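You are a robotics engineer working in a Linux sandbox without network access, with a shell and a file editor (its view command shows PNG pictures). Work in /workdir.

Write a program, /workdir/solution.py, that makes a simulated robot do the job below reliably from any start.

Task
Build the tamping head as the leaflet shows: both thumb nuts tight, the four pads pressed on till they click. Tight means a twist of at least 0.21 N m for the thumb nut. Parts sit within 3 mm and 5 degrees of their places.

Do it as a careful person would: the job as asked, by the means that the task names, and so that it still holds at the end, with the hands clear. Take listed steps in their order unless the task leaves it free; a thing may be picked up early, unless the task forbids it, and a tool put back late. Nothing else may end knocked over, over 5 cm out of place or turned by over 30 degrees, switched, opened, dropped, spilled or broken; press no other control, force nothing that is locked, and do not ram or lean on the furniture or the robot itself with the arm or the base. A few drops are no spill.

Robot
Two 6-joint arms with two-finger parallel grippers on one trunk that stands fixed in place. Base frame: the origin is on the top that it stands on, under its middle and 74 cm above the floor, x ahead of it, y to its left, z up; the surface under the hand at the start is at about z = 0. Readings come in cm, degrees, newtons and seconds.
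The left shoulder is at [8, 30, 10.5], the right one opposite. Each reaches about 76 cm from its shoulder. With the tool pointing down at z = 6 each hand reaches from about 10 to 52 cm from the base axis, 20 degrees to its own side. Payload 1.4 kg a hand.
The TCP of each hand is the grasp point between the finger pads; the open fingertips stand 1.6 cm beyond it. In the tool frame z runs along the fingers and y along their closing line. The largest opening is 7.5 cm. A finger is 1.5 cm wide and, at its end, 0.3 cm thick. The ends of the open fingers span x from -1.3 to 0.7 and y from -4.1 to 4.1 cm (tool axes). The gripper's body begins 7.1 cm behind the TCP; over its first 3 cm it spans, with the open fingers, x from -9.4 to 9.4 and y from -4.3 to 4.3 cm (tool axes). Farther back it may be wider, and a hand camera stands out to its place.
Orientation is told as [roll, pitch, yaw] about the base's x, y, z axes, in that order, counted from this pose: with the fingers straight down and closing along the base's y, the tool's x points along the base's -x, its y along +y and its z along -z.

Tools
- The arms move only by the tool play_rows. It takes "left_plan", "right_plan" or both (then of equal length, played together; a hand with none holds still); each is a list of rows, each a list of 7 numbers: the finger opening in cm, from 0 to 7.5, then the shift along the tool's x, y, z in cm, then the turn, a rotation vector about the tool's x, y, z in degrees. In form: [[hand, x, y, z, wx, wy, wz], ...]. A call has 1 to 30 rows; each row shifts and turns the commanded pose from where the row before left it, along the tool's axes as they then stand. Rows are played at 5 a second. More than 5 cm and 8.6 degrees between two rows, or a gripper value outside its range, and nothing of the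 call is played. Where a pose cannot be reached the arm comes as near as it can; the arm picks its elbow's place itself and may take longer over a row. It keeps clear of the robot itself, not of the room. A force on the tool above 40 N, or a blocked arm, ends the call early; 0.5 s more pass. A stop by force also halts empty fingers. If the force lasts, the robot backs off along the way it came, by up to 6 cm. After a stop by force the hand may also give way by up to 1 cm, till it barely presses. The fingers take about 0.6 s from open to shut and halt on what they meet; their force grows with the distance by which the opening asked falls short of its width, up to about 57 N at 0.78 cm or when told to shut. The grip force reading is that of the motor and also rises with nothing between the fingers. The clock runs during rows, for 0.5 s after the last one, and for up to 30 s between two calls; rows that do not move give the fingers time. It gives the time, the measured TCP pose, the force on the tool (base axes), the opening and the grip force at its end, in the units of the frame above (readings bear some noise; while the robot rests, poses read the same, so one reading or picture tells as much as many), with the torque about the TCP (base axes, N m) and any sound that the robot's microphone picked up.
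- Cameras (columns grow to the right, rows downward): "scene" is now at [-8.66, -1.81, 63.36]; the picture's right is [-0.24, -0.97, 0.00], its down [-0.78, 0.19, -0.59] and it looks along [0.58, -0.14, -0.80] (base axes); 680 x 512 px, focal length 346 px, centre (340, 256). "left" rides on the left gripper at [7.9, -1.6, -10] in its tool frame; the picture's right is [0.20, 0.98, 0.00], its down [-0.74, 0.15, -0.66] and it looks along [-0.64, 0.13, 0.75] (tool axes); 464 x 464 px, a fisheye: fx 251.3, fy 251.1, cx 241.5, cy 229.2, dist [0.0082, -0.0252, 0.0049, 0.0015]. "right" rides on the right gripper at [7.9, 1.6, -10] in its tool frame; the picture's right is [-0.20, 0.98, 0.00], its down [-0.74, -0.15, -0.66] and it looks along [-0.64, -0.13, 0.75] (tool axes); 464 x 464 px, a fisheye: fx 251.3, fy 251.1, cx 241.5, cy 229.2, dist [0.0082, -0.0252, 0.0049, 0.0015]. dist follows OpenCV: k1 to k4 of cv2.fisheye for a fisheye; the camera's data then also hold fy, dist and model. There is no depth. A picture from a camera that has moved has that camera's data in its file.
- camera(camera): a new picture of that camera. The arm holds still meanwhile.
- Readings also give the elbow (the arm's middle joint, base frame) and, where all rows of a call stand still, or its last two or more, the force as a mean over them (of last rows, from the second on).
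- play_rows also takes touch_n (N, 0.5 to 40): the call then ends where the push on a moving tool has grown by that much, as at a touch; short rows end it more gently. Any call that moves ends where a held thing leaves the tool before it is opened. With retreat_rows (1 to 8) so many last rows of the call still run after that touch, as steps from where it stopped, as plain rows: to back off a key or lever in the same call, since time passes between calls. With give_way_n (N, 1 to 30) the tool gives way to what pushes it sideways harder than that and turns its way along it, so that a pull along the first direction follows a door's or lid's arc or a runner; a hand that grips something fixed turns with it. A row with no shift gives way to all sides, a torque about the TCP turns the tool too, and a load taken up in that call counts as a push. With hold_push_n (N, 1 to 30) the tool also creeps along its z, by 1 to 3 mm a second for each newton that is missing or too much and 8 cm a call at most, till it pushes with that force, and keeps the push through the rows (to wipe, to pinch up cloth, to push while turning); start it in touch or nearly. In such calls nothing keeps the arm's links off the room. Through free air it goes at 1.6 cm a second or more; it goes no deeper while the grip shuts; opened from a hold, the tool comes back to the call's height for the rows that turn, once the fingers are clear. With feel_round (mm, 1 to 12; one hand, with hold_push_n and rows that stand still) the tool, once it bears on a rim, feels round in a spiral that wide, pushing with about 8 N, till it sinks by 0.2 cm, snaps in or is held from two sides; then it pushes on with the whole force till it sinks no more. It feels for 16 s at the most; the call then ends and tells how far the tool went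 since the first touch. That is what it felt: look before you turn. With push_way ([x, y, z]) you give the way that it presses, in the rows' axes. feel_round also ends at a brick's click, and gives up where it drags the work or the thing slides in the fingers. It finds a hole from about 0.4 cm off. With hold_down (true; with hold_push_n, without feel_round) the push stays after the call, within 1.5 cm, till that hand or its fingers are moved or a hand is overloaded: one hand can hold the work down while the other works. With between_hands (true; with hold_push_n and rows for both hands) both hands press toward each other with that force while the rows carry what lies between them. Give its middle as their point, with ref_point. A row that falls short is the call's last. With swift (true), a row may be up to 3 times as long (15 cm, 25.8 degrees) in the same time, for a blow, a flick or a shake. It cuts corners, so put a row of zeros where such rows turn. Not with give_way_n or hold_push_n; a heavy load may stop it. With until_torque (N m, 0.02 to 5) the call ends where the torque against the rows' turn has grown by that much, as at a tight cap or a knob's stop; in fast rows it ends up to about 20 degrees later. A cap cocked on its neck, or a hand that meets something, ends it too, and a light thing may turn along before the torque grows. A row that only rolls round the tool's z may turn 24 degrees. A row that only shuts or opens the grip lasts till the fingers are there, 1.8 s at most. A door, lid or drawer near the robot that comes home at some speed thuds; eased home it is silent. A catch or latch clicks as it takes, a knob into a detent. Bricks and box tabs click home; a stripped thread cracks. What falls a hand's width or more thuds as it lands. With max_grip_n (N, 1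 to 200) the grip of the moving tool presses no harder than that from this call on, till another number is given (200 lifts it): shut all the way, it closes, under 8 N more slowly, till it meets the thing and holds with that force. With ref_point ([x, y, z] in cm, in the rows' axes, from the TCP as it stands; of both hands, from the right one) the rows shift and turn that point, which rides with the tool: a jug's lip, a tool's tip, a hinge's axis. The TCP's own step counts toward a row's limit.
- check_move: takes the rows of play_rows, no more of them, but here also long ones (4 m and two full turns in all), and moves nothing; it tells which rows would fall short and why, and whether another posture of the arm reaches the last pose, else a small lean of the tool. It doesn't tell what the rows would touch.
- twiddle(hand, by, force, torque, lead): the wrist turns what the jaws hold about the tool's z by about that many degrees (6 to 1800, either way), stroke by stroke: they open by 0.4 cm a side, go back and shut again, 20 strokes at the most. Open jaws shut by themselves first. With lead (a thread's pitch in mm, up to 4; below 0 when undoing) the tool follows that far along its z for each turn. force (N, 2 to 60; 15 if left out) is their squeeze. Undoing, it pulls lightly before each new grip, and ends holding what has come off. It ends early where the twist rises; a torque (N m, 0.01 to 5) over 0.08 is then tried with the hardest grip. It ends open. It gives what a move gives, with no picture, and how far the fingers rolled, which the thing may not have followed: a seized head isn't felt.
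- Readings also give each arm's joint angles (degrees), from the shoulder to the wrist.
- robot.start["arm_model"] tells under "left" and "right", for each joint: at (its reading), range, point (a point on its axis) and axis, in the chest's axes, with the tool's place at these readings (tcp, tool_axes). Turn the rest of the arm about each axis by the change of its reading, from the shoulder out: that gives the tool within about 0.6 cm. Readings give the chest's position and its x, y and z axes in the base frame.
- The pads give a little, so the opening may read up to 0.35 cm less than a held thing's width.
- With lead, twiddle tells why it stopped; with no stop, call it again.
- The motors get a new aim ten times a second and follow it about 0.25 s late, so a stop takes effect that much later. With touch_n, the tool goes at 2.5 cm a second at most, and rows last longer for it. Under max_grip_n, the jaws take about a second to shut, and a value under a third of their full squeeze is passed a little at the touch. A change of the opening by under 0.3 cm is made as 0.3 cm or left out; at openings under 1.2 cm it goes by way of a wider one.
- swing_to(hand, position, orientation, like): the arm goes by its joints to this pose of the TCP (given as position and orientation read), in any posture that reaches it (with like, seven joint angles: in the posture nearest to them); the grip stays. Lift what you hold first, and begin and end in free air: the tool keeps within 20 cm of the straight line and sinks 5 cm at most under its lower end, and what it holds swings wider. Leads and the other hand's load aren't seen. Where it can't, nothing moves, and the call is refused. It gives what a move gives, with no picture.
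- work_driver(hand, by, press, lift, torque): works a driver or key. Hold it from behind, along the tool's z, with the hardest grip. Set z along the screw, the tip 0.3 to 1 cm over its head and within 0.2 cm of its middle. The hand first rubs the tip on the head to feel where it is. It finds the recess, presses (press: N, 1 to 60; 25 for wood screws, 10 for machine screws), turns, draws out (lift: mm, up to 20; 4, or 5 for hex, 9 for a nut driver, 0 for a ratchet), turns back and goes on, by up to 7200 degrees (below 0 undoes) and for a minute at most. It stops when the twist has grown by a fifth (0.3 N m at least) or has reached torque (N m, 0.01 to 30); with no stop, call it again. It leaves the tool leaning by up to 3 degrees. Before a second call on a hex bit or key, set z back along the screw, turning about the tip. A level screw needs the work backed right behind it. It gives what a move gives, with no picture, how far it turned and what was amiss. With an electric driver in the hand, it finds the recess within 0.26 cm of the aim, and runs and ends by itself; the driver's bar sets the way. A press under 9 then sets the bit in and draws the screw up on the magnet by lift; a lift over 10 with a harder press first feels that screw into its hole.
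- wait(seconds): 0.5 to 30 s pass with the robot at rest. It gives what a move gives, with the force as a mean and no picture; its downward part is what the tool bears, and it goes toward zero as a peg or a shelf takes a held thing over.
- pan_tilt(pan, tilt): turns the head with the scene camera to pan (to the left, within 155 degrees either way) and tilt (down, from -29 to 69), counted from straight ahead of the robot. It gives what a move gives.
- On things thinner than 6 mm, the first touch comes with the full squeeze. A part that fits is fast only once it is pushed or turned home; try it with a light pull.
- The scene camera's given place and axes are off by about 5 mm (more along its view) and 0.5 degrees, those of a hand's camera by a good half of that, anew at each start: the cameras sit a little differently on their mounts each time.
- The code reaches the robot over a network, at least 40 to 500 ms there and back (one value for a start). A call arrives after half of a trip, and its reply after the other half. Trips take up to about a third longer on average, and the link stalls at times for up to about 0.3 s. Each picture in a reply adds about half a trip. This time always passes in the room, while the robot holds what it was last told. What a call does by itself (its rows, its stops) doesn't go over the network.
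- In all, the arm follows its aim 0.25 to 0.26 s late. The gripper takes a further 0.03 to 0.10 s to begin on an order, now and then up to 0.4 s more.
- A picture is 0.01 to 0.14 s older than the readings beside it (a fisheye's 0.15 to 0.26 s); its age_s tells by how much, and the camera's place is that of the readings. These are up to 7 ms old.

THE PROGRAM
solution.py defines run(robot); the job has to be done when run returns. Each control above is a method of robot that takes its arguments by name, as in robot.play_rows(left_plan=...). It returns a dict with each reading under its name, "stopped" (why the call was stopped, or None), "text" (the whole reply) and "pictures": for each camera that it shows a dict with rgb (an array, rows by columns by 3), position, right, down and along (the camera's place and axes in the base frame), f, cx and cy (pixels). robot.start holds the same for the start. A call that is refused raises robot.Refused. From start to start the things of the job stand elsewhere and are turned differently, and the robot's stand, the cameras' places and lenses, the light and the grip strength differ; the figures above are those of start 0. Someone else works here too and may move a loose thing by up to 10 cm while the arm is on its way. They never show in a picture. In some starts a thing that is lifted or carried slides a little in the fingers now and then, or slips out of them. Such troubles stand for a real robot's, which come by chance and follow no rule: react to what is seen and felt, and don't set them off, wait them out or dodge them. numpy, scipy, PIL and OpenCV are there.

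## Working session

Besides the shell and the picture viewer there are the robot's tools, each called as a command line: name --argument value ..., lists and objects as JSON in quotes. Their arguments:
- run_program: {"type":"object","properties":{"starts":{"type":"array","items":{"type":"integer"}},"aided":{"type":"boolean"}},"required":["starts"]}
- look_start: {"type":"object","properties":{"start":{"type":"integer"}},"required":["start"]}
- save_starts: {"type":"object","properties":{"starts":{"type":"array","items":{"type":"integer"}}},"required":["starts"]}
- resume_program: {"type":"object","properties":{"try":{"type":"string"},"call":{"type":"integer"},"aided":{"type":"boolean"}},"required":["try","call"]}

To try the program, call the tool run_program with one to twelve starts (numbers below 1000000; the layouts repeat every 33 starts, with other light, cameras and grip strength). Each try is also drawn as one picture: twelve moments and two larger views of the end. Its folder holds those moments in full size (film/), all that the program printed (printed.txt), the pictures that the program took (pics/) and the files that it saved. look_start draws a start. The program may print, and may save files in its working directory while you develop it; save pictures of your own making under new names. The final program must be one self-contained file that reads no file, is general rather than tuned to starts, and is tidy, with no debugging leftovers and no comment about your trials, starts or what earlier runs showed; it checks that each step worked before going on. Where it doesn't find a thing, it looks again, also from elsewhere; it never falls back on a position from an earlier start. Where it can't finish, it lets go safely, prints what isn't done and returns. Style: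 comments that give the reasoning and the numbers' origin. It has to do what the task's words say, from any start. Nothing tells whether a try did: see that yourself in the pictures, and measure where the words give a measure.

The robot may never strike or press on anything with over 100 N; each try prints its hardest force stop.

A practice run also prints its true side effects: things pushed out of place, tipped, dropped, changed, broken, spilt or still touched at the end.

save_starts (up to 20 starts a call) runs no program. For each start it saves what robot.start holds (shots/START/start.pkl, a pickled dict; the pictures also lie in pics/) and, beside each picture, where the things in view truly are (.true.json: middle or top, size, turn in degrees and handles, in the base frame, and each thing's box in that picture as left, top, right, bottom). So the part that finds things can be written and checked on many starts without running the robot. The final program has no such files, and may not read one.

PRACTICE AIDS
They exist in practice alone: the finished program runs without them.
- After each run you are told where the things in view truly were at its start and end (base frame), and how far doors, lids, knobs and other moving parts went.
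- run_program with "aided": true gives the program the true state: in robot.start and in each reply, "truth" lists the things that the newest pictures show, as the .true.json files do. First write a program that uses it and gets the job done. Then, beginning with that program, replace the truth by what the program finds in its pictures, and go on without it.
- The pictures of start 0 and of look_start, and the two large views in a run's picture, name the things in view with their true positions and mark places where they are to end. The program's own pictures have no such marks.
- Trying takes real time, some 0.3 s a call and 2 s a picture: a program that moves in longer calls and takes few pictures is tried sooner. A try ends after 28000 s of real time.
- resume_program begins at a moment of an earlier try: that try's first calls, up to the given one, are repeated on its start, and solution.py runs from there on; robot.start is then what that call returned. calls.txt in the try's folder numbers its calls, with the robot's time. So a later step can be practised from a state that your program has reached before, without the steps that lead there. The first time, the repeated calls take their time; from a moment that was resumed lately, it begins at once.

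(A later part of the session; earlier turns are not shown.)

```bash
cd /workdir && cat src/3b_spot.py src/4_linkage.py src/5_arm.py
```

```text
# ---------------------------------------------------------------------------- spotting things

CELL = 0.5  # cm; the grid of places that are tried


def hues(image):
    """How much each pixel is of each hue, from 0 to 1. The mat's sheen adds white that changes
    with the way of looking, so the hues are told by differences between the channels."""
    red, green, blue = cv2.split(cv2.GaussianBlur(image, (0, 0), 0.6))

    def all_of(*margins):
        return np.clip(np.minimum.reduce(margins) / 8 + 0.5, 0, 1)

    return {'mat': all_of(green - red - 7, green - 1.08 * red, green - blue + 5, 165 - green),
            'blue': all_of(blue - green - 6, blue - red - 20, blue - 2 * red + 10),
            'brass': all_of(green - blue - 22, green - 1.4 * blue, red - green + 2, 1.45 * green - red),
            'red': all_of(red - green - 6, red - 1.15 * green),
            'light': all_of(red - 95, red - 0.86 * green, blue - 0.72 * red),
            'paper': all_of(red - 85, red - 0.92 * green, 1.6 * blue - red),
            'print': np.clip((cv2.blur(green, (9, 9)) - green) / 10, 0, 1),
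            'white': all_of(red - 150, red - 0.9 * green, blue - 0.8 * red),
            'black': all_of(52 - green, 56 - blue, red + blue - 2 * green + 12),
            'card': all_of(red - 1.06 * green, red - blue - 25, red - 1.3 * blue)}


def patch(half_x, half_y, z, y=0.0):
    return box(np.arange(-half_x, half_x + 0.01, CELL), np.arange(-half_y, half_y + 0.01, CELL) + y, [z])


def disc(radius, z, hole=0.0):
    points = patch(5, 5, z)
    return points[(length(points[:, :2]) <= radius) & (length(points[:, :2]) >= hole)]


def ends(x, half_y, z):
    return box((-x - CELL, -x, x, x + CELL), np.arange(-half_y, half_y + 0.01, CELL), [z])


def sides(half_x, y, z):
    return box(np.arange(-half_x, half_x + 0.01, CELL), (-y, y), [z])


# What tells a thing: a hue, level points in its frame, and the share of them that has that hue.
# The mat all round tells the parts from their drawings on the leaflet and from the robot.
CUES = {
    LEAFLET: [('paper', patch(20, 0, 1, 0.5), 0.9), ('paper', patch(20, 0, 12, 6.6), 0.6),
              ('paper', patch(20, 0, 22, 12.5), 0.6), ('print', patch(19, 4, 8, 4.3), 0.12),
              ('mat', patch(21, 0, 0, -1), 0.75), ('mat', ends(22.5, 1.5, 1) + Y, 0.7)],
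    CARTON: [('card', patch(7.5, 5, 8), 0.9)],
    MANIFOLD: [('light', patch(15, 2.5, DECK), 0.9), ('mat', sides(15, 5, 1.5), 0.7), ('mat', ends(17, 2, 1.5), 0.6)],
    PLATE: [('black', sides(15, 1.5, 1.2), 0.9), ('mat', sides(15, 3.5, 0.6), 0.8), ('mat', ends(16.5, 1.5, 0.6), 0.7),
            ('brass', np.vstack([disc(1.05, 1.2, 0.6) + (x, 0, 0) for x in PORTS]), 0.3)],
    HOLDER: [('black', patch(9, 1.5, 1.6), 0.9), ('mat', sides(9, 3.5, 0.8), 0.8), ('mat', ends(10.5, 1.5, 0.8), 0.8)],
    PAD: [('white', disc(1.8, 2.5), 0.95), ('mat', disc(3.4, 1.8, 2.8), 0.75)],
    BARREL: [('blue', disc(1.5, 0.7), 0.7), ('blue', disc(1.5, 4.5), 0.7), ('mat', disc(3.1, 0, 2.5), 0.55),
             ('mat', disc(3.1, 5, 2.5), 0.4)],
    NUT: [('brass', disc(1.3, 1.6, 0.4), 0.8), ('mat', disc(2.8, 1.2, 2.2), 0.75)],
    ROD: [('red', disc(1.5, 0.7, 0.9), 0.2), ('light', disc(1.1, 1.5), 0.45), ('mat', disc(2.8, 0.8, 2.2), 0.7),
          ('light', disc(0.6, 7.5), 0.4)],
}


def spot(view, kinds, middle, reach):
    """Things of these kinds within reach of a place, each with a score of up to about 1, the best first."""
    steps = np.arange(-reach, reach, CELL)
    grid = np.stack(np.meshgrid(middle[0] + steps, middle[1] + steps, 0, indexing='ij'), -1)[:, :, 0]
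    shades, found = hues(view.image), []
    rows, columns = view.image.shape[:2]
    coarse = np.stack(np.meshgrid(np.arange(1.5, columns, 4), np.arange(1.5, rows, 4)), -1)
    covered = hidden(view.blockers, view.eye, view.on_level(coarse.reshape(-1, 2), 0)).reshape(coarse.shape[:2])
    covered = cv2.resize(covered.astype(np.uint8), (columns, rows), interpolation=cv2.INTER_NEAREST) > 0
    for hue, shade in shades.items():  # what is hidden may well be mat, and counts half for the rest
        shade[covered] = 1 if hue == 'mat' else shade[covered] / 2

    def from_above(hue, z):
        pixels = view.pixels(grid + (0, 0, z)).astype(np.float32)
        return cv2.remap(shades[hue], pixels[..., 0], pixels[..., 1], cv2.INTER_LINEAR)

    for kind in kinds:
        maps = [from_above(hue, points[0, 2]) for hue, points, _ in CUES[kind]]
        yaws = np.arange(0, kind.symmetry, 4) if kind.symmetry else [0]
        scores = np.ones((len(yaws), len(steps), len(steps)), np.float32)
        for score, yaw in zip(scores, yaws):
            for shade, (_, points, share) in zip(maps, CUES[kind]):
                cells = np.round(points @ turns(Z, yaw).T / CELL).astype(int)[:, :2]
                half = abs(cells).max(0)
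                kernel = np.zeros(2 * half + 1, np.float32)
                np.add.at(kernel, tuple((cells + half).T), 1 / len(cells) / share)
                met = cv2.filter2D(shade, -1, kernel, borderType=cv2.BORDER_CONSTANT)
                score *= np.interp(met, (0.4, 1, 1.5), (0, 1, 1.05))
        best = scores.max(0)
        for i, j in np.argwhere((best > 0.3) & (best == cv2.dilate(best, np.ones((9, 9))))):
            found.append((best[i, j], Thing(kind, pose((0, 0, yaws[scores[:, i, j].argmax()]), grid[i, j]))))
    return sorted(found, key=lambda entry: -entry[0])


def clash(one, other):
    """Whether two things stand in each other's place."""
    if one.kind is other.kind and length(one.place - other.place) < 3.5:  # parts stand 5 cm apart or more
        return True
    return any(solid.distance(b.place + Z / 2) < 1 for a, b in ((one, other), (other, one)) for solid in a.solids())


# ---------------------------------------------------------------------------- the arm's build

class Linkage:
    """One arm's kinematics: a swivel, three parallel pitch joints, a sideways tilt and a roll.
    Every method takes one posture or an array of them."""

    def __init__(self, start, side):
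        model = start['arm_model'][side]
        chest = pose(squared_up(start['chest axes']), start['chest position'])
        self.moving = [i for i, (low, high) in enumerate(model['range']) if high > low]
        self.rest = np.array(model['at'])[self.moving]
        self.low, self.high = np.array(model['range'])[self.moving].T
        self.limits = self.low + 0.2, self.high - 0.2
        self.points = carry(chest, np.array(model['point'])[self.moving])
        self.axes = unit(np.array(model['axis'])[self.moving] @ chest[:3, :3].T)
        self.tool = chest @ pose(squared_up(model['tool_axes']), model['tcp'])
        # The axes of the last two joints meet in the wrist.
        self.wrist = self.points[5] + self.axes[5] * ((self.points[4] - self.points[5]) @ self.axes[5])

    def link(self, joint, angles):
        turn = turns(self.axes[joint], angles)
        return pose(turn, self.points[joint] - turn @ self.points[joint])

    def links(self, joints):
        """How each link is moved from where the model has it."""
        angles = np.moveaxis(joints - self.rest, -1, 0)
        return list(itertools.accumulate((self.link(i, angles[i]) for i in range(6)), np.matmul))

    def place(self, joints):
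        return self.links(joints)[-1] @ self.tool

    def hinges(self, joints):
        """A point on each joint's axis, and the axes."""
        links = np.stack(self.links(joints), -3)
        return rotated(links[..., :3, :3], self.points) + links[..., :3, 3], rotated(links[..., :3, :3], self.axes)

    def levers(self, joints, point):
        """The cm that a point riding with the tool moves for a radian of each joint."""
        points, axes = self.hinges(joints)
        return np.cross(axes, point[..., None, :] - points)

    def loads(self, joints):
        """The weight's torque on each joint (N m), taking some 10 N at the elbow, the wrist and the hand."""
        points, axes = self.hinges(joints)
        hand = (self.place(joints) @ shift(-3.5, 0, -8))[..., :3, 3]
        total = 0
        for last, weight, point in ((1, 11, points[..., 2, :]), (2, 9, points[..., 3, :]), (5, 11, hand)):
            sink = -np.cross(axes, point[..., None, :] - points)[..., 2] / 100
            total = total + weight * sink * (np.arange(6) <= last)
        return total

    def swivel_to(self, point):
        """The first joint's angle that turns the arm towards a point."""
        return self.rest[0] + angle_about(self.axes[0], np.cross(self.axes[1], Z), point - self.points[0])

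    def solve(self, tool):
        """The joint angles for a tool pose, with the elbow up; NaN where it is too far."""
        pitch, (shoulder, elbow, knuckle) = self.axes[1], self.points[1:4]
        moved = tool @ inv(self.tool)
        wrist = rotated(moved[..., :3, :3], self.wrist) + moved[..., :3, 3]
        swivel = self.swivel_to(wrist) - self.rest[0]
        moved = self.link(0, -swivel) @ moved
        wrist = rotated(moved[..., :3, :3], self.wrist) + moved[..., :3, 3]
        pointing = rotated(moved[..., :3, :3], self.axes[5])
        at_rest = angle_about(self.axes[4], pitch, self.axes[5])
        tilt = np.sign(at_rest) * np.degrees(np.arccos(np.clip(pointing @ pitch, -1, 1))) - at_rest
        total = angle_about(pitch, turns(self.axes[4], tilt) @ self.axes[5], pointing)
        reach = wrist + turns(pitch, total) @ (knuckle - self.wrist) - shoulder
        upper, fore = elbow - shoulder, knuckle - elbow
        cosine = (length(reach) ** 2 - upper @ upper - fore @ fore) / (2 * length(upper) * length(fore))
        bend = np.degrees(np.arccos(np.where(abs(cosine) <= 1, cosine, np.nan))) - angle_about(pitch, upper, fore)
        lift = angle_about(pitch, upper + turns(pitch, bend) @ fore, reach)
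        unrolled = turns(pitch, total) @ turns(self.axes[4], tilt)
        roll = angle_about(pointing, unrolled @ self.tool[:3, 0], moved[..., :3, :3] @ self.tool[:3, 0])
        joints = self.rest + np.stack([swivel, lift, bend, total - lift - bend, tilt, roll], -1)
        middle = (self.low + self.high) / 2
        return middle + wrap(joints - middle)

    def leeway(self, joints):
        """Degrees to the nearest end of a joint's range. A nearly straight elbow and a tool that
        points nearly sideways are singular, so those ranges count as shorter."""
        spare = np.minimum(joints - self.low - (0, 0, 10, 0, 25, 0), self.high - joints - (0, 0, 0, 0, 25, 0))
        return np.nan_to_num(spare.min(-1), nan=-90)


# A finger by its depth along the tool's z: its back edge (x) and its thickness. It is cranked
# and pointed; its front edge is straight.
FINGER = np.array([(1.65, -0.4, 0.3), (0.9, -0.9, 0.4), (0.1, -1.6, 0.6), (-0.9, -2.4, 0.9), (-1.9, -3.2, 1.2),
                   (-3.0, -4.0, 1.6), (-4.3, -5.2, 2.3), (-5.8, -6.5, 2.8)])
FINGER_FRONT = 0.7
PINCH = np.array([-0.1, 0.0, 0.9])  # the middle of the fingertips' faces
PALM = Solid(box((-9.4, 0.7), (-6, 6), (-20, -5.8)))


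def finger_solids(opening):
    return [Solid([(x, side * (opening / 2 + y), z) for z, back, thick in rows
                   for x in (back, FINGER_FRONT) for y in (0, thick)])
            for side in (1, -1) for rows in (FINGER[:4] + np.outer([1, 0, 0, 0], (0.2, 0, 0)), FINGER[3:])]


def hand_balls(opening, eye):
    """The hand as balls (x, y, z, radius) in the tool's frame. Each finger widens into its carriage."""
    rows = [*FINGER[:6], (-4.4, -6.4, 2.1), (-6.0, -9.0, 2.5), (-7.3, -9.7, 2.7)]
    fingers = [(x, side * (opening + thick) / 2, z, thick / 2 + 0.05) for z, back, thick in rows for side in (1, -1)
               for x in np.linspace(back + thick / 2, FINGER_FRONT - thick / 4, 2 + int(-back / max(thick, 0.8)))]
    rails = np.c_[box((-7.6, -5.1, -2.6, -0.1), (-2.5, 0, 2.5), [-8.8]), np.full(12, 2.0)]
    motor = [(-4.4, 0, z, 3.5) for z in (-12.0, -15.0, -17.5)]
    camera = [(*eye + (0.5, 0, -0.9), 1.6), (2.2, eye[1] / 3, -11.5, 1.0), (5.2, eye[1] * 2 / 3, -11.3, 1.0)]
    return np.vstack([fingers, rails, motor, camera])


# The upper arm, the forearm and the wrist as balls: after which joint, how far on to the next, radius.
LIMBS = [(1, 0.5, 5), (1, 0.75, 5), (1, 1, 6), (2, 0.25, 5), (2, 0.5, 4.5), (2, 0.75, 4.5), (2, 1, 4.5), (3, 1, 3.5)]
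ARM_BALLS = len(LIMBS) + 1


def arm_balls(linkage, joints):
    """The limbs, and the motor that stands out from the wrist."""
    points, axes = linkage.hinges(joints)
    centres = [points[..., i, :] * (1 - share) + points[..., i + 1, :] * share for i, share, _ in LIMBS]
    outward = np.sign((linkage.points[4] - linkage.wrist) @ linkage.axes[4])
    centres.append(points[..., 4, :] + 2.3 * outward * axes[..., 4, :])
    return np.stack(centres, -2), np.r_[np.array(LIMBS)[:, 2], 3.7]


# ---------------------------------------------------------------------------- moving an arm

# As measured on the joints, in degrees: how far friction lets each trail its command, how that
# grows with each N m of load, how far each N m makes it sag, and how far its link trails the
# motor through play in the gears.
BAND = np.array([0.3, 0.28, 0.3, 0.55, 0.55, 0.45])
BAND_GROWTH = 0.12
SAG = np.array([0, 0.035, 0.02, 0.55, 1.0, 0])
SLACK = np.array([0.17, 0.06, 0.03, 0.03, 0.09, 0.06])
STIFFNESS = np.radians([80, 80, 80, 10, 10, 10])  # N m for each degree of lag
USUAL_LOADS = np.array([0, 7, 4.5, 0, 0, 0])
SHOULDER = np.array([0, 1, 0, 0, 0, 0])
PITCH = np.array([0, 1, 1, 1, 0, 0])
WIDE_OPEN = 7.5

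# What is unknown of an arm, with its spread: each joint's offset (degrees), its change with the
# joint's load (degrees for each N m), and the step from the camera's stated mount to its true one.
ARM_SPREAD = [2.0] * 6 + [0.01, 0.2, 0.25, 0.45, 0.4, 0.01] + [0.25, 0.25, 0.4, 0.35, 0.35, 0.35]


class Arm:
    """Joint angles are true ones, as far as known, unless they are called reading or command."""

    def __init__(self, robot, side, errors):
        self.robot, self.side, self.errors = robot, side, errors
        self.linkage = Linkage(robot.start, side)
        self.opening, self.held, self.command = WIDE_OPEN, None, None
        self.habit = np.zeros((2, 6))  # what this arm adds to the middle and to the width of each band
        self.read(robot.start)
        self.stated_mount = inv(self.linkage.place(self.reading)) @ View(robot.start['pictures'][side]).frame

    def read(self, reply):
        self.reply = reply
        turn = Rotation.from_euler('xyz', reply[self.side + '_orientation'], degrees=True).as_matrix() @ DOWN
        told = np.array(reply[self.side + '_joint angles'])[self.linkage.moving]
        # The pose is read to finer steps than the joint angles.
        finer = self.linkage.solve(pose(turn, reply[self.side + '_position']))
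        self.reading = finer if abs(finer - told).max() < 1 else told
        self.gap = reply[self.side + '_finger_gap']
        if self.command is None or 'commanded pose is now the measured' in reply['text']:
            self.command = self.reading

    def burden(self, joints):
        """The torque of the held part on each joint; the motors do not know of it."""
        if self.held is None:
            return np.zeros(6)
        middle = self.linkage.place(joints) @ self.held.frame @ np.r_[self.held.kind.balls[:, :3].mean(0), 1]
        return -self.linkage.levers(joints, middle[..., :3])[..., 2] * self.held.kind.weight / 100

    def error(self, joints, errors=None):
        errors = self.errors if errors is None else errors
        return errors[..., :6] + errors[..., 6:12] * (self.linkage.loads(joints) + self.burden(joints) - USUAL_LOADS)

    @property
    def pull(self):
        """For each joint, the way it was last pulled, from -1 to 1."""
        return np.clip((self.command - self.reading) / 0.15, -1, 1)

    @property
    def joints(self):
        return self.reading + self.error(self.reading) - SLACK * self.pull

    @property
    def tool(self):
        return self.linkage.place(self.joints)

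    @property
    def mount(self):
        return self.stated_mount @ to_pose(self.errors[12:])

    def trail(self, joints, way):
        """How far each joint trails its command while it turns that way. For way 0 it is the middle
        of the band in which friction holds the joint."""
        loads, burden = self.linkage.loads(joints), self.burden(joints)
        width = BAND + BAND_GROWTH * abs(loads + burden) + self.habit[1]
        return way * width - SAG * loads - burden / STIFFNESS + self.habit[0]

    def balls(self, joints, opening, held=None):
        """Arm, hand and load as balls: centres for each posture, and radii."""
        hand = hand_balls(opening, self.mount[:3, 3])
        if held is not None:
            hand = np.vstack([hand, np.c_[carry(held.frame, held.kind.balls[:, :3]), held.kind.balls[:, 3]]])
        centres, radii = arm_balls(self.linkage, joints)
        return np.concatenate([carry(self.linkage.place(joints), hand[:, :3]), centres], -2), np.r_[hand[:, 3], radii]

    def anchor(self):
        """Rows count from the commanded pose, which no reading tells and which drifts; a swing sets it."""
        command = np.clip(self.reading + self.trail(self.reading, 0), *self.linkage.limits)
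        tool = self.linkage.place(command)
        orientation = Rotation.from_matrix(tool[:3, :3] @ DOWN).as_euler('xyz', degrees=True)
        try:
            reply = self.robot.swing_to(hand=self.side, position=tool[:3, 3].tolist(), orientation=orientation.tolist())
        except self.robot.Refused:
            return
        self.command = command
        self.read(reply)

    def play(self, commands, **options):
        """Plays joint commands, one a row or split where that is too long. Tells whether all were played."""
        path = [self.command]
        for command in commands:
            ends = np.array([path[-1], np.clip(command, *self.linkage.limits)])
            for count in itertools.count(1):
                tools = self.linkage.place(np.linspace(*ends, count + 1))
                steps = to_step(inv(tools[:-1]) @ tools[1:])
                if length(steps[:, :3]).max() < 4 and length(steps[:, 3:]).max() < 8.3:
                    break
            path.extend(np.linspace(*ends, count + 1)[1:])
        tools = self.linkage.place(np.array(path))
        rows = np.c_[np.full(len(path) - 1, self.opening), to_step(inv(tools[:-1]) @ tools[1:])]
        for first in range(0, len(rows), 30):
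            reply = self.robot.play_rows(**{self.side + '_plan': rows[first:first + 30].tolist()}, **options)
            self.command = path[min(first + 30, len(rows))]
            self.read(reply)
            if reply['stopped'] or 'out of reach' in reply['text']:
                if self.command is not self.reading:
                    self.anchor()
                return False
        return True

    def lead(self, path):
        """Commands that lead each joint by what it trails. A joint that need not move is left be."""
        at, command, commands = self.joints, self.command, []
        way = np.zeros(6)
        for goal in path:
            moves = (abs(goal - at) > 0.12) | ((goal - at) * way > 0)
            way, at = np.where(moves, np.sign(goal - at), way), np.where(moves, goal, at)
            reading = goal - self.error(goal - self.errors[:6]) + way * SLACK
            command = np.where(moves, reading + self.trail(reading, way), command)
            commands.append(command)
        return commands

    def steady(self, commands, free=True, **options):
        """Plays commands and lets the arm come to rest. The robot takes up a small change of the
        command only along with a larger one, so the shoulder's is stirred within its friction.
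        A free move, one that touches nothing, shows how far the joints trail."""
        before, last = self.reading, commands[-1]
        recent = last - [self.command, *commands][max(len(commands) - 3, 0)]
        down = recent[1] > 0 if abs(recent[1]) > 1 else last[1] > (before + self.trail(before, 0))[1]
        if len(commands) > 3 and recent[1]:
            down = recent[1] > 0
        stirred = last - SHOULDER * (0.6 if down else -0.6)
        done = self.play([*commands, stirred, last, stirred, last], **options)
        if done and free:
            way = np.sign(recent) * ((self.reading - before) * np.sign(recent) > 0.15) * (abs(recent) > 0.05)
            surprise = np.clip(self.command - self.reading - self.trail(self.reading, way), -0.5, 0.5)
            self.habit = np.clip(self.habit + 0.25 * surprise * (abs(way), way), [[-0.6], [-0.2]], 0.6)
        return done

    def follow(self, path, **options):
        return self.steady(self.lead(path), **options)

    def line(self, goal, pace, start=None):
        """Postures along the straight line to a tool pose, pace cm (or twice as many degrees) apart."""
        start = self.tool if start is None else start
        step = to_step(inv(start) @ goal)
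        count = int(max(length(step[:3]), length(step[3:]) / 2) / pace) + 1
        path = self.linkage.solve(np.array([start @ to_pose(step * (i + 1) / count) for i in range(count)]))
        if self.linkage.leeway(path - self.errors[:6]).min() < 0.5:
            raise Trouble('a straight move is out of reach')
        return path

    def glide(self, goal, pace=1.0, **options):
        return self.follow(self.line(goal, pace), **options)

    def landing(self, goal, point, joints, span):
        """The turns of the shoulder and the wrist that take a point of the tool from where a posture
        has it to where the goal pose has it. With a span, the tool's yaw is brought right too."""
        tool = self.linkage.place(joints)
        spot = carry(tool, point)
        rates = np.radians(np.c_[self.linkage.levers(joints, spot), self.linkage.hinges(joints)[1][:, 2]]).T
        miss = np.r_[carry(goal, point) - spot, np.radians(to_step(goal @ inv(tool))[5])]
        free = [1, 3, 4, 5] if span else [1, 3, 4]
        change = np.zeros(6)
        change[free] = np.linalg.solve(rates[:len(free), free], miss[:len(free)])
        aside = rates[:, 3:] @ change[3:] * (1, 1, 1, span)
        return change, length(aside)

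    def settle(self, goal, point, height, within=0.05, span=0.0):
        """Stops a height above a tool pose, so that lowering by the shoulder alone, with the other
        joints held by their friction, lands a point of the tool within so much of its place.
        The heavy joints move in jerks, so the wrist makes up for their small errors."""
        posture = self.linkage.solve(goal)
        if self.linkage.leeway(posture - self.errors[:6]) < 1:
            raise Trouble('a place is out of reach')
        spot = carry(goal, point)
        hover = posture + SHOULDER * np.degrees(height / self.linkage.levers(posture, spot)[1, 2])
        if abs(hover - self.joints).max() > 2.5 and not self.glide(self.linkage.place(hover), 0.7):
            raise Trouble('the way to a place is barred')
        for _ in range(8):
            off = posture - self.joints
            coarse = np.where(abs(off) > (0.35, np.inf, 1.2, np.inf, np.inf, np.inf if span else 1.5), off, 0)
            change, miss = self.landing(goal, point, self.joints + SHOULDER * off + coarse, span)
            sink = change[1] + hover[1] - self.joints[1]  # what the shoulder lacks of the hovering height
            change = coarse + np.where(abs(change) > 0.05, change, 0)
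            change[1] = sink if abs(sink) > 0.55 else 0
            if miss < within and not change[:3].any():
                return True
            self.steady([self.nudged(change)] * 2)
        return False

    def nudged(self, change):
        """The command for a small change of the joints; it errs on the short side. Pitch joints that
        are to stay get the middle of their bands, where a jolt does not shift them."""
        way = np.sign(change)
        lag = np.maximum((self.command - self.reading) * way, self.trail(self.reading, 0.85 * way) * way)
        rest = np.where(PITCH, self.reading + self.trail(self.reading, 0), self.command)
        return np.where(way, self.reading + change + way * lag + SLACK * (way - self.pull), rest)

    def lower(self, point, z, **options):
        """Lowers (or raises) a point of the tool to a height by the shoulder alone."""
        spot = carry(self.tool, point)
        change = SHOULDER * np.degrees((z - spot[2]) / self.linkage.levers(self.joints, spot)[1, 2])
        rest = self.nudged(np.zeros(6))
        start = np.where(SHOULDER, self.reading + self.trail(self.reading, np.sign(change)), rest)
        return self.steady([rest, *np.linspace(start, start + change, 2 + int(abs(z - spot[2]) / 0.3))], **options)

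    def pressing(self):
        """By how many degrees the shoulder lags on its way down, beyond what friction explains."""
        return (self.command - self.reading - self.trail(self.reading, 1))[1]

    def relax(self):
        """Takes the push off the joints without moving them."""
        self.play([self.reading + self.trail(self.reading, 0)] * 2)

    def set_opening(self, opening, **options):
        self.opening = opening
        self.play([self.nudged(np.zeros(6))] * (6 if opening == 0 else 2), **options)

    def bearing(self, point, force):
        """The command that makes the tool, as it stands, bear with a force on a point."""
        lag = self.linkage.levers(self.joints, point) @ force / 100 / STIFFNESS
        return self.reading + lag + self.trail(self.reading, np.clip(lag / 0.5, -1, 1))
```

```bash
cd /workdir && cat src/6_belief.py src/7_plan.py
```

```text
# ---------------------------------------------------------------------------- calibration

def finger_outline(side, opening):
    """The fingers' edges as the hand's camera sees them against the mat, on the tool's plane x = 0.4."""
    near = [(3.17, -2.91), (3.48, 0.16), (3.71, 1.35), (3.95, 1.7), (4.08, 1.52), (4.45, -0.56), (4.55, -1.07),
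            (5.32, -2.92)]
    far = [(-5.37, -2.71), (-4.66, -1.0), (-4.16, 1.77), (-3.87, 1.57), (-3.69, 1.27), (-3.18, 0.17), (-2.63, -1.91),
           (-2.42, -2.81)]
    edges = []
    for corners in near, far:
        points = np.c_[np.full(8, 0.4), corners]
        points[:, 1] -= np.sign(points[:, 1]) * (WIDE_OPEN - opening) / 2
        edges += [straight(a, b, np.cross(X, unit(b - a)), DARK, 0.2) for a, b in zip(points, points[1:])]
    mirror = (1, 1, 1) if side == 'right' else (1, -1, 1)
    return np.vstack(edges) * np.r_[mirror * 3, 1, 1, 1]


# What the arm's model leaves unexplained from one posture to the next, as a step of the camera.
UNEXPLAINED = deviations(0.05, 0.05, 0.05, 0.12, 0.12, 0.12)


class SeeingArm(Arm):
    """An arm that learns its errors, and where the manifold stands for it, with a Kalman filter."""

    def __init__(self, robot, side):
        self.state = np.zeros(6 + len(ARM_SPREAD))  # a step of the manifold, then the arm's errors
        self.spread = deviations(*[1e-3] * 6, *ARM_SPREAD)
        self.manifold = None
        self.calibrated = False
        super().__init__(robot, side, self.state[6:])

    def look(self):
        view = View(self.robot.camera(camera=self.side)['pictures'][self.side])
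        view.frame = self.tool @ self.mount
        view.blockers = self.in_the_way()
        return view

    def in_the_way(self):
        return [solid.at(self.tool) for solid in finger_solids(self.gap) + [PALM]]

    def loosen(self, distance, angle):
        """The manifold may have slid on the mat by about so much."""
        self.spread[:6, :6] += deviations(distance, distance, 0, 0, 0, angle)

    def rates(self, frame, in_hand=False):
        """How a thing seems to step, in its own frame, with each unknown of the arm."""
        errors = np.eye(len(ARM_SPREAD)) * 1e-3
        joints = self.joints + self.error(self.reading, errors) * (not in_hand)
        cameras = self.linkage.place(joints) @ self.mount @ np.array([to_pose(step) for step in errors[:, 12:]])
        return np.c_[np.zeros((6, 6)), to_step(inv(frame) @ self.tool @ self.mount @ inv(cameras) @ frame).T / 1e-3]

    def doubt(self, frame, rates, in_hand=False):
        """The covariance of where a thing seems to be."""
        camera = inv(frame) @ self.tool @ self.mount
        lever = to_step(camera @ np.array([to_pose(step) for step in np.eye(6) * 1e-3]) @ inv(camera)).T / 1e-3
        return rates @ self.spread @ rates.T + lever @ UNEXPLAINED @ lever.T * (0.1 if in_hand else 1)

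    def learn(self, expected, fit, rates, doubt):
        gain = self.spread @ rates.T @ np.linalg.inv(doubt)
        self.state += gain @ to_step(inv(expected) @ fit.frame)
        self.spread -= gain @ (doubt - fit.covariance) @ gain.T
        self.spread = (self.spread + self.spread.T) / 2
        self.manifold = self.manifold @ to_pose(self.state[:6])
        self.state[:6] = 0

    def sight_fingers(self, view):
        """The open fingers in the picture tell how the camera sits on the hand."""
        tool, blockers, view.blockers = self.tool, view.blockers, []
        rates = self.rates(tool, True)
        doubt = self.doubt(tool, rates, True) + deviations(0.04, 0.03, 0.04, 0.3, 0.3, 0.3)
        fit = view.find(tool, lambda eye: finger_outline(self.side, self.gap), doubt)
        view.blockers = blockers
        if fit.good(0.6):
            self.learn(tool, fit, rates, doubt)
            view.frame = self.tool @ self.mount
        return fit.good(0.6)

    def sight_manifold(self, view, outline):
        """Learns from the manifold in the picture. Returns its pose as seen from this posture, or None."""
        rates = self.rates(self.manifold)
        rates[:, :6] = np.eye(6)
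        spread = self.spread.copy()
        for distance, angle, share in (0.02, 0.04, 0.5), (0.7, 2, 0.55):  # it may have been nudged
            self.loosen(distance, angle)
            doubt = self.doubt(self.manifold, rates)
            fit = view.find(self.manifold, outline, doubt)
            if fit.good(share, 35):
                break
        else:
            self.spread = spread
            return None
        seen = inv(view.frame) @ fit.frame
        self.learn(self.manifold, fit, rates, doubt)
        view.frame = self.tool @ self.mount
        return view.frame @ seen

    def sight(self, view, frame, outline, spread, in_hand=False):
        """Fits a thing that lies within spread of frame."""
        return view.find(frame, outline, spread + self.doubt(frame, self.rates(frame, in_hand), in_hand))



# ---------------------------------------------------------------------------- planning

# The camera mast stands on a round foot at the origin and leans back to the head; these are the
# sizes by which the robot keeps clear of it. Each arm has a base plate.
MAST = [Solid(drum(5.3, 0, 6.2, -0.15)), Solid(box((-2.9, 2.9), (-2.1, 2.1), (0, 10.3))),
        Solid(np.vstack([drum(2.05, 9, 10, -0.1), drum(2.05, 51, 52, -14.8)]))]
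ROBOT = MAST + [Solid(drum(9, 50, 72, -15))] + [Solid(box((3, 11), (19 * s, 41 * s), (0, 1))) for s in (1, -1)]
TUCKED = np.array([0, -60, 122, 76, 90, 0.0])  # the hand drawn in over its shoulder
STOWED = np.array([0, -25, 55, 70, 90, 0.0])  # the hand as high as the head, so that it hides nothing of the mat
RAISED = np.array([0, -12, 78, 70, 90, 0.0])  # the hand about 30 cm ahead of its shoulder and as high
ROOMY = 4.0  # cm; more clearance than this is not told apart
LEANS = np.arange(-40, 71, 10)


def clearance(balls, solids, floor=0.0):
    """For each posture, the least gap from its balls to the solids and to a floor."""
    centres, radii = balls
    gaps = np.minimum(centres[..., 2] - radii - floor, ROOMY)
    radii = np.broadcast_to(radii, centres.shape[:-1])
    lowest, highest = centres - radii[..., None] - ROOMY, centres + radii[..., None] + ROOMY
    least, most = lowest.reshape(-1, 3).min(0), highest.reshape(-1, 3).max(0)
    for solid in solids:
        low, high = solid.corners.min(0), solid.corners.max(0)
        if (most > low).all() and (least < high).all():
            near = ((highest > low) & (lowest < high)).all(-1)
            gaps[near] = np.minimum(gaps[near], solid.distance(centres[near]) - radii[near])
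    return gaps.min(-1)


def room(arm, joints, balls, solids, floor, opening=WIDE_OPEN):
    """The clearance of an arm, also that of its hand and load from its own foot and upper arm."""
    centres, radii = balls
    gaps = clearance(balls, solids, floor)
    shoulder, elbow = np.moveaxis(arm.linkage.hinges(joints)[0][..., None, 1:3, :], -2, 0)
    for start, end, radius in (arm.linkage.points[0] * (1, 1, 0), shoulder, 5.5), (shoulder, elbow, 4.5):
        span, offsets = end - start, centres[..., :-ARM_BALLS, :] - start
        share = np.clip((offsets * span).sum(-1) / (span * span).sum(-1), 0, 1)
        gaps = np.minimum(gaps, (length(offsets - share[..., None] * span) - radius - radii[:-ARM_BALLS]).min(-1))
    # The robot judges its distance from the mast by the command, which may lead the joints by 0.5 cm.
    close = clearance(balls, MAST, -9) < ROOMY
    if close.any():
        reading = joints[close] - arm.error(joints[close])
        commanded = clearance(arm.balls(reading + arm.trail(reading, 0), opening), MAST, -9) - 0.5
        gaps = np.array(gaps)
        gaps[close] = np.minimum(gaps[close], np.where(commanded < ROOMY - 1, commanded, ROOMY))
    return gaps


def foot(arm):
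    return Solid(drum(6.0, 0, 16) + arm.linkage.points[0] * (1, 1, 0))


def arm_solids(arm, joints):
    """An arm in a posture, as an obstacle for the other one."""
    centres, radii = arm.balls(joints, WIDE_OPEN, arm.held)
    corners = centres[:, None] + radii[:, None, None] * np.vstack([np.eye(3), -np.eye(3)]) * 1.2
    upper = np.vstack([corners[-ARM_BALLS:-6].reshape(-1, 3), foot(arm).corners[12:]])
    return [Solid(piece.reshape(-1, 3)) for piece in (corners[:-ARM_BALLS], corners[-7:], upper)] + [foot(arm)]


def spins(kind):
    """The turns about the upright that leave a part as it is."""
    return pose(turns(Z, np.arange(0, 360, kind.symmetry or 10)))


def grips(kind, leans=LEANS):
    """Tool poses in a part's frame, by lean and by yaw. The hand may lean about the line along
    which its fingers close: their faces stay upright, and it reaches farther and higher."""
    return spins(kind) @ (shift(z=kind.grip) @ pose(turns(Y, -leans) @ DOWN) @ shift(*-PINCH))[:, None]


def effort(arm, tools, lifts, opening, solids, spare=2.5):
    """How awkward each tool pose is, with those straight above it; infinite where it won't do.
    spare is the least leeway of the joints."""
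    joints = arm.linkage.solve(np.stack([shift(z=lift) @ tools for lift in lifts]))
    leeway = arm.linkage.leeway(joints - arm.errors[:6]).min(0)
    gaps = np.zeros(leeway.shape)
    reached = leeway > spare
    if reached.any():
        balls = arm.balls(joints[:, reached], opening)
        floor = np.where(balls[1] < 1.5, -1.2, -0.3)  # the fingertips may come down to the mat
        gaps[reached] = room(arm, joints[:, reached], balls, solids, floor, opening).min(0)
    cost = (np.maximum(16 - leeway, 0) / 8) ** 2 + (np.maximum(1.3 - gaps, 0) / 0.5) ** 2
    cost += np.nan_to_num((joints[0, ..., 5] / 150) ** 2 + ((joints[0, ..., 4] - 90) / 60) ** 2)
    return np.where(gaps > 0.15, cost, np.inf)


def overlook(arm, tool, solids):
    """A posture about straight above a tool pose, with the hand and its load over all loose parts."""
    joints = arm.linkage.solve(tool) + np.insert(box(range(-44, 1, 2), range(-15, 31, 5), range(-25, 26, 5)), [0, 3, 3], 0, 1)
    balls, tools = arm.balls(joints, WIDE_OPEN, arm.held), arm.linkage.place(joints)
    cost = length(tools[:, :3, 3] - tool[:3, 3] - 8 * Z) + length(to_step(inv(tool) @ tools)[:, 3:]) / 8
    cost += 4 * np.maximum(2.5 - room(arm, joints, balls, solids, 7.5), 0) + 9 * np.maximum(4 - arm.linkage.leeway(joints), 0)
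    return joints[np.argmin(cost)]


def route(arm, goal, solids):
    """Postures that lead to a goal posture with room to spare, and high over the parts on a long way."""
    start = arm.joints

    def lifted(joints):
        return [joints] + [joints + (hub - joints) * share * (PITCH if share < 1 else [0, 1, 1, 1, 1, 1])
                           for hub in (RAISED, TUCKED) for share in (0.25, 0.5, 0.75, 1)]

    def duration(stops):
        return abs(np.diff(stops, axis=0) * (1.5, 1.5, 1, 0.7, 0.5, 0.4)).max(1).sum()

    def judge(stops):
        """By how much a way is roomier than wanted, whether it will do at a pinch, and its postures."""
        path = np.vstack([np.linspace(a, b, int(duration([a, b]) / 3) + 2)[1:] for a, b in zip(stops, stops[1:])
                          if duration([a, b]) > 0] or [goal[None]])
        postures = np.vstack([start, path])
        centres, radii = arm.balls(postures, arm.opening, arm.held)
        gaps = room(arm, postures, (centres, radii), solids, -3, arm.opening)
        heights = (centres[..., 2] - radii).min(1)
        # Near its ends the way may be as tight and as low as they are.
        ways = [length(centres[:, 0] - centres[end, 0]) for end in (0, -1)]
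        wanted = np.minimum.reduce([gaps[0] + 0.25 * ways[0], gaps[-1] + 0.25 * ways[1], 0 * gaps + 3.2])
        high = np.minimum.reduce([heights[0] + 0.4 * ways[0] - 1.5, heights[-1] + 0.4 * ways[1] - 1.5, 0 * gaps + 11])
        least = np.minimum.reduce([gaps[0] + 0.06 * ways[0], gaps[-1] + 0.06 * ways[1], 0 * gaps + 1.2]) - 0.2
        will_do = (gaps > least).all() and heights.min() > min(*heights[[0, -1]], 3) - 0.3
        return will_do, min((gaps - wanted).min() + 0.2, (heights - high).min()), path

    best, draws = (False, -np.inf), np.random.default_rng(0)
    tries = [np.array([start, up, down, goal]) for up in lifted(start) for down in lifted(goal)]
    for stops in sorted(tries, key=duration):
        best = max(best, (*judge(stops), stops), key=lambda entry: entry[:2])
        if best[0] and best[1] >= 0:
            return best[2]
    # A tight corner: the best way so far gets a further stop near each end, and its stops are shifted at random.
    stops = np.insert(best[3], [1, 3], 0.7 * best[3][[0, 3]] + 0.3 * best[3][[1, 2]], 0)
    best = (*best[:3], stops)
    for number in range(400):
        stops = best[3].copy()
        stops[draws.integers(1, 5)] += draws.normal(0, (1, 1, 1.5, 1.5, 1.5, 2)) * draws.choice([1.5, 4, 10])
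        stops[1:-1] = np.clip(stops[1:-1], arm.linkage.low + (5, 15, 20, 5, 30, 6), arm.linkage.high - (5, 5, 25, 5, 30, 6))
        best = max(best, (*judge(stops), stops), key=lambda entry: entry[:2])
        if best[0] and (best[1] >= 0 or number > 100):
            return best[2]
    raise Trouble(f'there is no clear way for the {arm.side} arm')


def lookouts(arm, points, solids, count, distances):
    """Postures, unlike each other, from which the hand's camera sees all the points, with ample room."""
    draws = np.random.default_rng(0).uniform(-1, 1, (6000, 6))
    joints = (0, 25, 70, 55, 90, 0) + draws * (25, 50, 55, 28, 35, 105)
    joints[:, 0] += arm.linkage.swivel_to(points.mean(0))
    cameras = arm.linkage.place(joints) @ arm.mount
    local = carry(inv(cameras), points)
    off = np.degrees(np.arccos(unit(local)[..., 2])).max(1)
    away = length(local.mean(1))
    steep = (cameras[:, 2, 3] - points[:, 2].mean()) / away
    cost = np.maximum(off - 38, 0) / 3 + abs(away - np.clip(away, *distances)) / 4 + np.maximum(0.6 - steep, 0) * 12
    order = [i for i in np.argsort(cost)[:600] if off[i] < 50]
    balls = arm.balls(joints[order], WIDE_OPEN)
    order = np.array(order, int)[(room(arm, joints[order], balls, solids, 8) >= ROOMY) & (arm.linkage.leeway(joints[order]) > 4)]
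    if not len(order):
        return []
    joints, cost = joints[order], cost[order]
    chosen = [np.argmin(cost + off[order] / 20)]
    while len(chosen) < min(count, len(joints)):
        apart = length((joints[:, None] - joints[chosen]) * (1, 1.5, 1.5, 1.5, 1.2, 0.6)).min(1)
        chosen.append(np.argmax(apart - 20 * cost))
    return joints[chosen]
```

```bash
cd /workdir && cat src/8_bench.py
```

```text
# ---------------------------------------------------------------------------- the bench

PARTS = {BARREL: 4, ROD: 4, PLATE: 1, NUT: 2, PAD: 4}
FURNITURE = {LEAFLET: 1, CARTON: 3, HOLDER: 1}
# How far the arms are swung outward (at first they are only drawn up), and the head's pans and tilts.
SURVEY = [(None, [(0, 50), (-45, 60), (45, 60)]), (-20, [(-80, 60), (80, 60)]), (40, [(-30, 45), (30, 45)])]
NOOKS = [(42, 45, 0), (15, 48, 0), (-2, 12, 0), (50, 14, 0), (24, 14, 0)]  # where a hand looks, on its own side
SURE = 0.8  # a thing in plain sight scores about 1, and look-alikes stay under this


def standing(thing, doubt):
    """The covariance of a thing that stands flat on the mat."""
    return deviations(doubt, doubt, 0.02, 0.1, 0.1, 2.5 * doubt if thing.kind.symmetry else 0.01)


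def upright(frame, z=None):
    return pose((0, 0, heading(frame[:3, 0])), (*frame[:2, 3], frame[2, 3] if z is None else z))


def stock(sightings, wanted, least, known):
    """The likeliest things among sightings from several views, each at the mean of its places."""
    things = []
    for score, thing in sorted(sightings, key=lambda sighting: -sighting[0]):
        if score < least or sum(other.kind is thing.kind for other in things) >= wanted.get(thing.kind, 0):
            continue
        twins = [other.place for other_score, other in sightings
                 if other.kind is thing.kind and other_score > 0.9 * score and length(other.place - thing.place) < 3]
        thing = Thing(thing.kind, pose(thing.frame[:3, :3], np.mean(twins, 0)))
        if not any(clash(thing, other) for other in things + known):
            things.append(thing)
    return things


class Bench:
    """What stands where, and how the arms get about between it."""

    def __init__(self, robot):
        self.robot = robot
        self.arms = [SeeingArm(robot, side) for side in ('left', 'right')]
        self.furniture = []
        self.loose = []  # parts on the mat
        self.fitted = []  # parts on the manifold, in its frame
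        self.mislaid = False  # whether a part has gone from where it was known to be

    def other(self, arm):
        return self.arms[arm is self.arms[0]]

    def work(self):
        return [Thing(MANIFOLD, np.eye(4))] + self.fitted

    def work_solids(self, arm, without=None):
        work = [] if arm.manifold is None else self.work()
        return [solid for thing in work if thing is not without for solid in thing.solids(arm.manifold)]

    def loose_solids(self, without=None):
        return [solid for thing in self.loose if thing is not without for solid in thing.solids()]

    def fixtures(self, arm, without=None):
        """All that is in an arm's way, but for the moving links of the other one."""
        return (self.loose_solids(without) + self.work_solids(arm, without) + ROBOT + [foot(self.other(arm))]
                + [solid for thing in self.furniture for solid in thing.solids()])

    def obstacles(self, arm, without=None):
        other = self.other(arm)
        return self.fixtures(arm, without) + arm_solids(other, other.joints)

    # ---- getting about

    def travel(self, arm, goal):
        if not arm.follow(route(arm, goal, self.obstacles(arm))):
            raise Trouble(f'the {arm.side} arm was stopped on its way')

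    def park(self, arm, outward=15, solids=()):
        """Stows an arm, swung about so far outward as the room allows."""
        shoulder = arm.linkage.points[0]
        postures = np.tile(STOWED, (25, 1))
        postures[:, 0] = arm.joints[0]
        if outward is not None:
            postures[:, 0] = arm.linkage.swivel_to(shoulder + turns(Z, np.sign(shoulder[1]) * outward) @ X)
        aside = np.arange(-12, 13) * 7.5
        postures[:, 0] += aside
        gaps = clearance(arm.balls(postures, WIDE_OPEN, arm.held), self.obstacles(arm) + list(solids))
        goal = postures[np.argmax(gaps - abs(aside) / 100)]
        if abs(goal - arm.joints).max() > 6:
            self.travel(arm, goal)

    def make_room(self, arm, joints):
        """Parks the other arm where it leaves room for a posture of this one."""
        self.park(self.other(arm), solids=arm_solids(arm, joints))

    # ---- looking from the head

    def lacking(self):
        """How many parts of each kind are neither fitted nor in a hand."""
        placed = self.fitted + [arm.held for arm in self.arms if arm.held]
        return {kind: count - sum(thing.kind is kind for thing in placed) for kind, count in PARTS.items()}

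    def unfound(self):
        return [kind for kind, count in self.lacking().items() if count > sum(thing.kind is kind for thing in self.loose)]

    def head_view(self, pan, tilt):
        self.robot.pan_tilt(pan=pan, tilt=tilt)
        view = View(self.robot.camera(camera='scene')['pictures']['scene'])
        view.blockers = MAST
        return view

    def survey(self):
        """Finds the loose parts, and the first time all else. Where one is missed, the arms may have hidden it."""
        first, sightings, self.mislaid = self.arms[0].manifold is None, [], False
        kinds = [kind for kind, count in self.lacking().items() if count] + ([MANIFOLD, *FURNITURE] if first else [])
        for outward, looks in SURVEY:
            for arm in self.arms:
                self.park(arm, outward)
            for pan, tilt in looks:
                view = self.head_view(pan, tilt)
                view.blockers = MAST + ([] if first else self.work_solids(self.arms[0]))
                sightings += spot(view, kinds, (35, 0), 65)
            if first:  # the leaflet faces the robot from beyond the parts
                sightings = [(score, thing) for score, thing in sightings
                             if thing.kind is not LEAFLET or inv(thing.frame)[1, 3] < -25]
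                self.furniture = stock(sightings, FURNITURE, 0.6, [])
                for manifold in stock(sightings, {MANIFOLD: 1}, SURE, []):
                    for arm in self.arms:
                        arm.manifold = manifold.frame
            if self.arms[0].manifold is not None:
                known = self.furniture + [Thing(MANIFOLD, self.arms[0].manifold)]
                self.loose = stock(sightings, self.lacking(), SURE if looks is not SURVEY[-1][1] else 0.4, known)
                print('survey', outward, [k.name for k in self.unfound()], [(t.kind.name, *t.place[:2].round().tolist()) for t in self.furniture])  #DBG
                if not self.unfound() and any(thing.kind is LEAFLET for thing in self.furniture):
                    return
        if self.arms[0].manifold is None:
            raise Trouble('the manifold is nowhere to be seen')

    def find_manifold(self):
        """Someone may have moved it by up to 10 cm. Both arms then have to look at it anew."""
        for arm in self.arms:
            self.park(arm)
        was = self.arms[0].manifold
        view = self.head_view(float(heading(was[:3, 3] + 15 * X)), 52)
        fits = [view.find(was, joint_outline(self.work()), deviations(distance, distance, 0.4, 0.5, 0.5, 2 * distance))
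                for distance in (1.5, 4.5)]
        best = max(fits, key=lambda fit: fit.share)
        print('find manifold', to_step(inv(was) @ best.frame), best.share)  #DBG
        for arm in self.arms:
            arm.calibrated = False
            if best.good(0.4):
                arm.manifold = upright(best.frame, 0)

    # ---- looking from a hand

    def calibrate(self, arm):
        """Shows the manifold to the hand's camera from unlike postures, to learn the arm's errors."""
        arm.loosen(1.0, 1.8)
        arm.opening = WIDE_OPEN
        ends = carry(arm.manifold, box((-15.5, 15.5), [0], [DECK]))
        self.park(self.other(arm))
        fingers, seen = False, 0
        for joints in lookouts(arm, ends, self.obstacles(arm), 7, (15, 28)):
            self.travel(arm, joints)
            view = arm.look()
            fingers = fingers or arm.sight_fingers(view)
            seen += self.sight_work(arm, view) is not None
        arm.calibrated = fingers and seen >= 4
        print('calibrated', arm.side, fingers, seen, arm.errors[:6], to_step(arm.manifold))  #DBG

    def sight_work(self, arm, view):
        view.blockers = arm.in_the_way() + self.loose_solids() + (arm.held.solids(arm.tool) if arm.held else [])
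        return arm.sight_manifold(view, joint_outline(self.work()))

    def refine(self, arm, view, thing, doubt):
        """Finds just where a part stands on the mat. Tells whether it is there, or None if out of sight."""
        view.blockers = (arm.in_the_way() + self.loose_solids(thing) + self.work_solids(arm) + MAST
                         + (arm.held.solids(arm.tool) if arm.held else []))
        if len(view.visible(thing.frame, thing.kind.outline)) < 22:
            return None
        fit = arm.sight(view, thing.frame, thing.kind.outline, standing(thing, doubt))
        if fit.good():
            thing.frame, thing.doubt = upright(fit.frame), 0.4
        return fit.good()

    def look_around(self, arm, place):
        """Brings the parts around a place up to date, as someone may have moved one. Returns those
        that should be in sight and are not."""
        view = arm.look()
        for thing in self.furniture:
            if thing.kind.outline and thing.solids()[0].distance(place) < 10:
                self.refine(arm, view, thing, thing.doubt)
        around = sorted((thing for thing in self.loose if length((thing.place - place)[:2]) < 15),
                        key=lambda thing: length(thing.place - place))
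        gone = [thing for thing in around if self.refine(arm, view, thing, thing.doubt) is False]
        kinds = {thing.kind for thing in gone} | set(self.unfound())
        view.blockers = arm.in_the_way() + self.work_solids(arm) + MAST
        for score, seen in spot(view, kinds, place, 32) if kinds else []:
            known = [thing for thing in self.loose if thing not in gone] + self.furniture + [Thing(MANIFOLD, arm.manifold)]
            if score < 0.5 or any(clash(seen, thing) for thing in known) or not self.refine(arm, view, seen, 0.5):
                continue
            was = [thing for thing in gone if thing.kind is seen.kind]
            if was:
                thing = min(was, key=lambda thing: length(thing.place - seen.place))
                print('moved', thing.kind.name, thing.place, seen.place)  #DBG
                thing.frame = seen.frame
                gone.remove(thing)
            elif seen.kind in self.unfound():
                self.loose.append(seen)
        return gone

    def search(self, kind):
        """Looks for a part from the head, and failing that from the hands."""
        self.survey()
        for nook, arm in itertools.product(NOOKS, self.arms):
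            if any(thing.kind is kind for thing in self.loose):
                return
            place = np.array(nook) * (1, np.sign(arm.linkage.points[0][1]), 1)
            for joints in lookouts(arm, place + 9 * circle(4), self.obstacles(arm), 1, (22, 32)):
                self.travel(arm, joints)
                self.look_around(arm, place)
            self.park(arm)
        if not any(thing.kind is kind for thing in self.loose):
            raise Trouble(f'no {kind.name} is to be seen')
```

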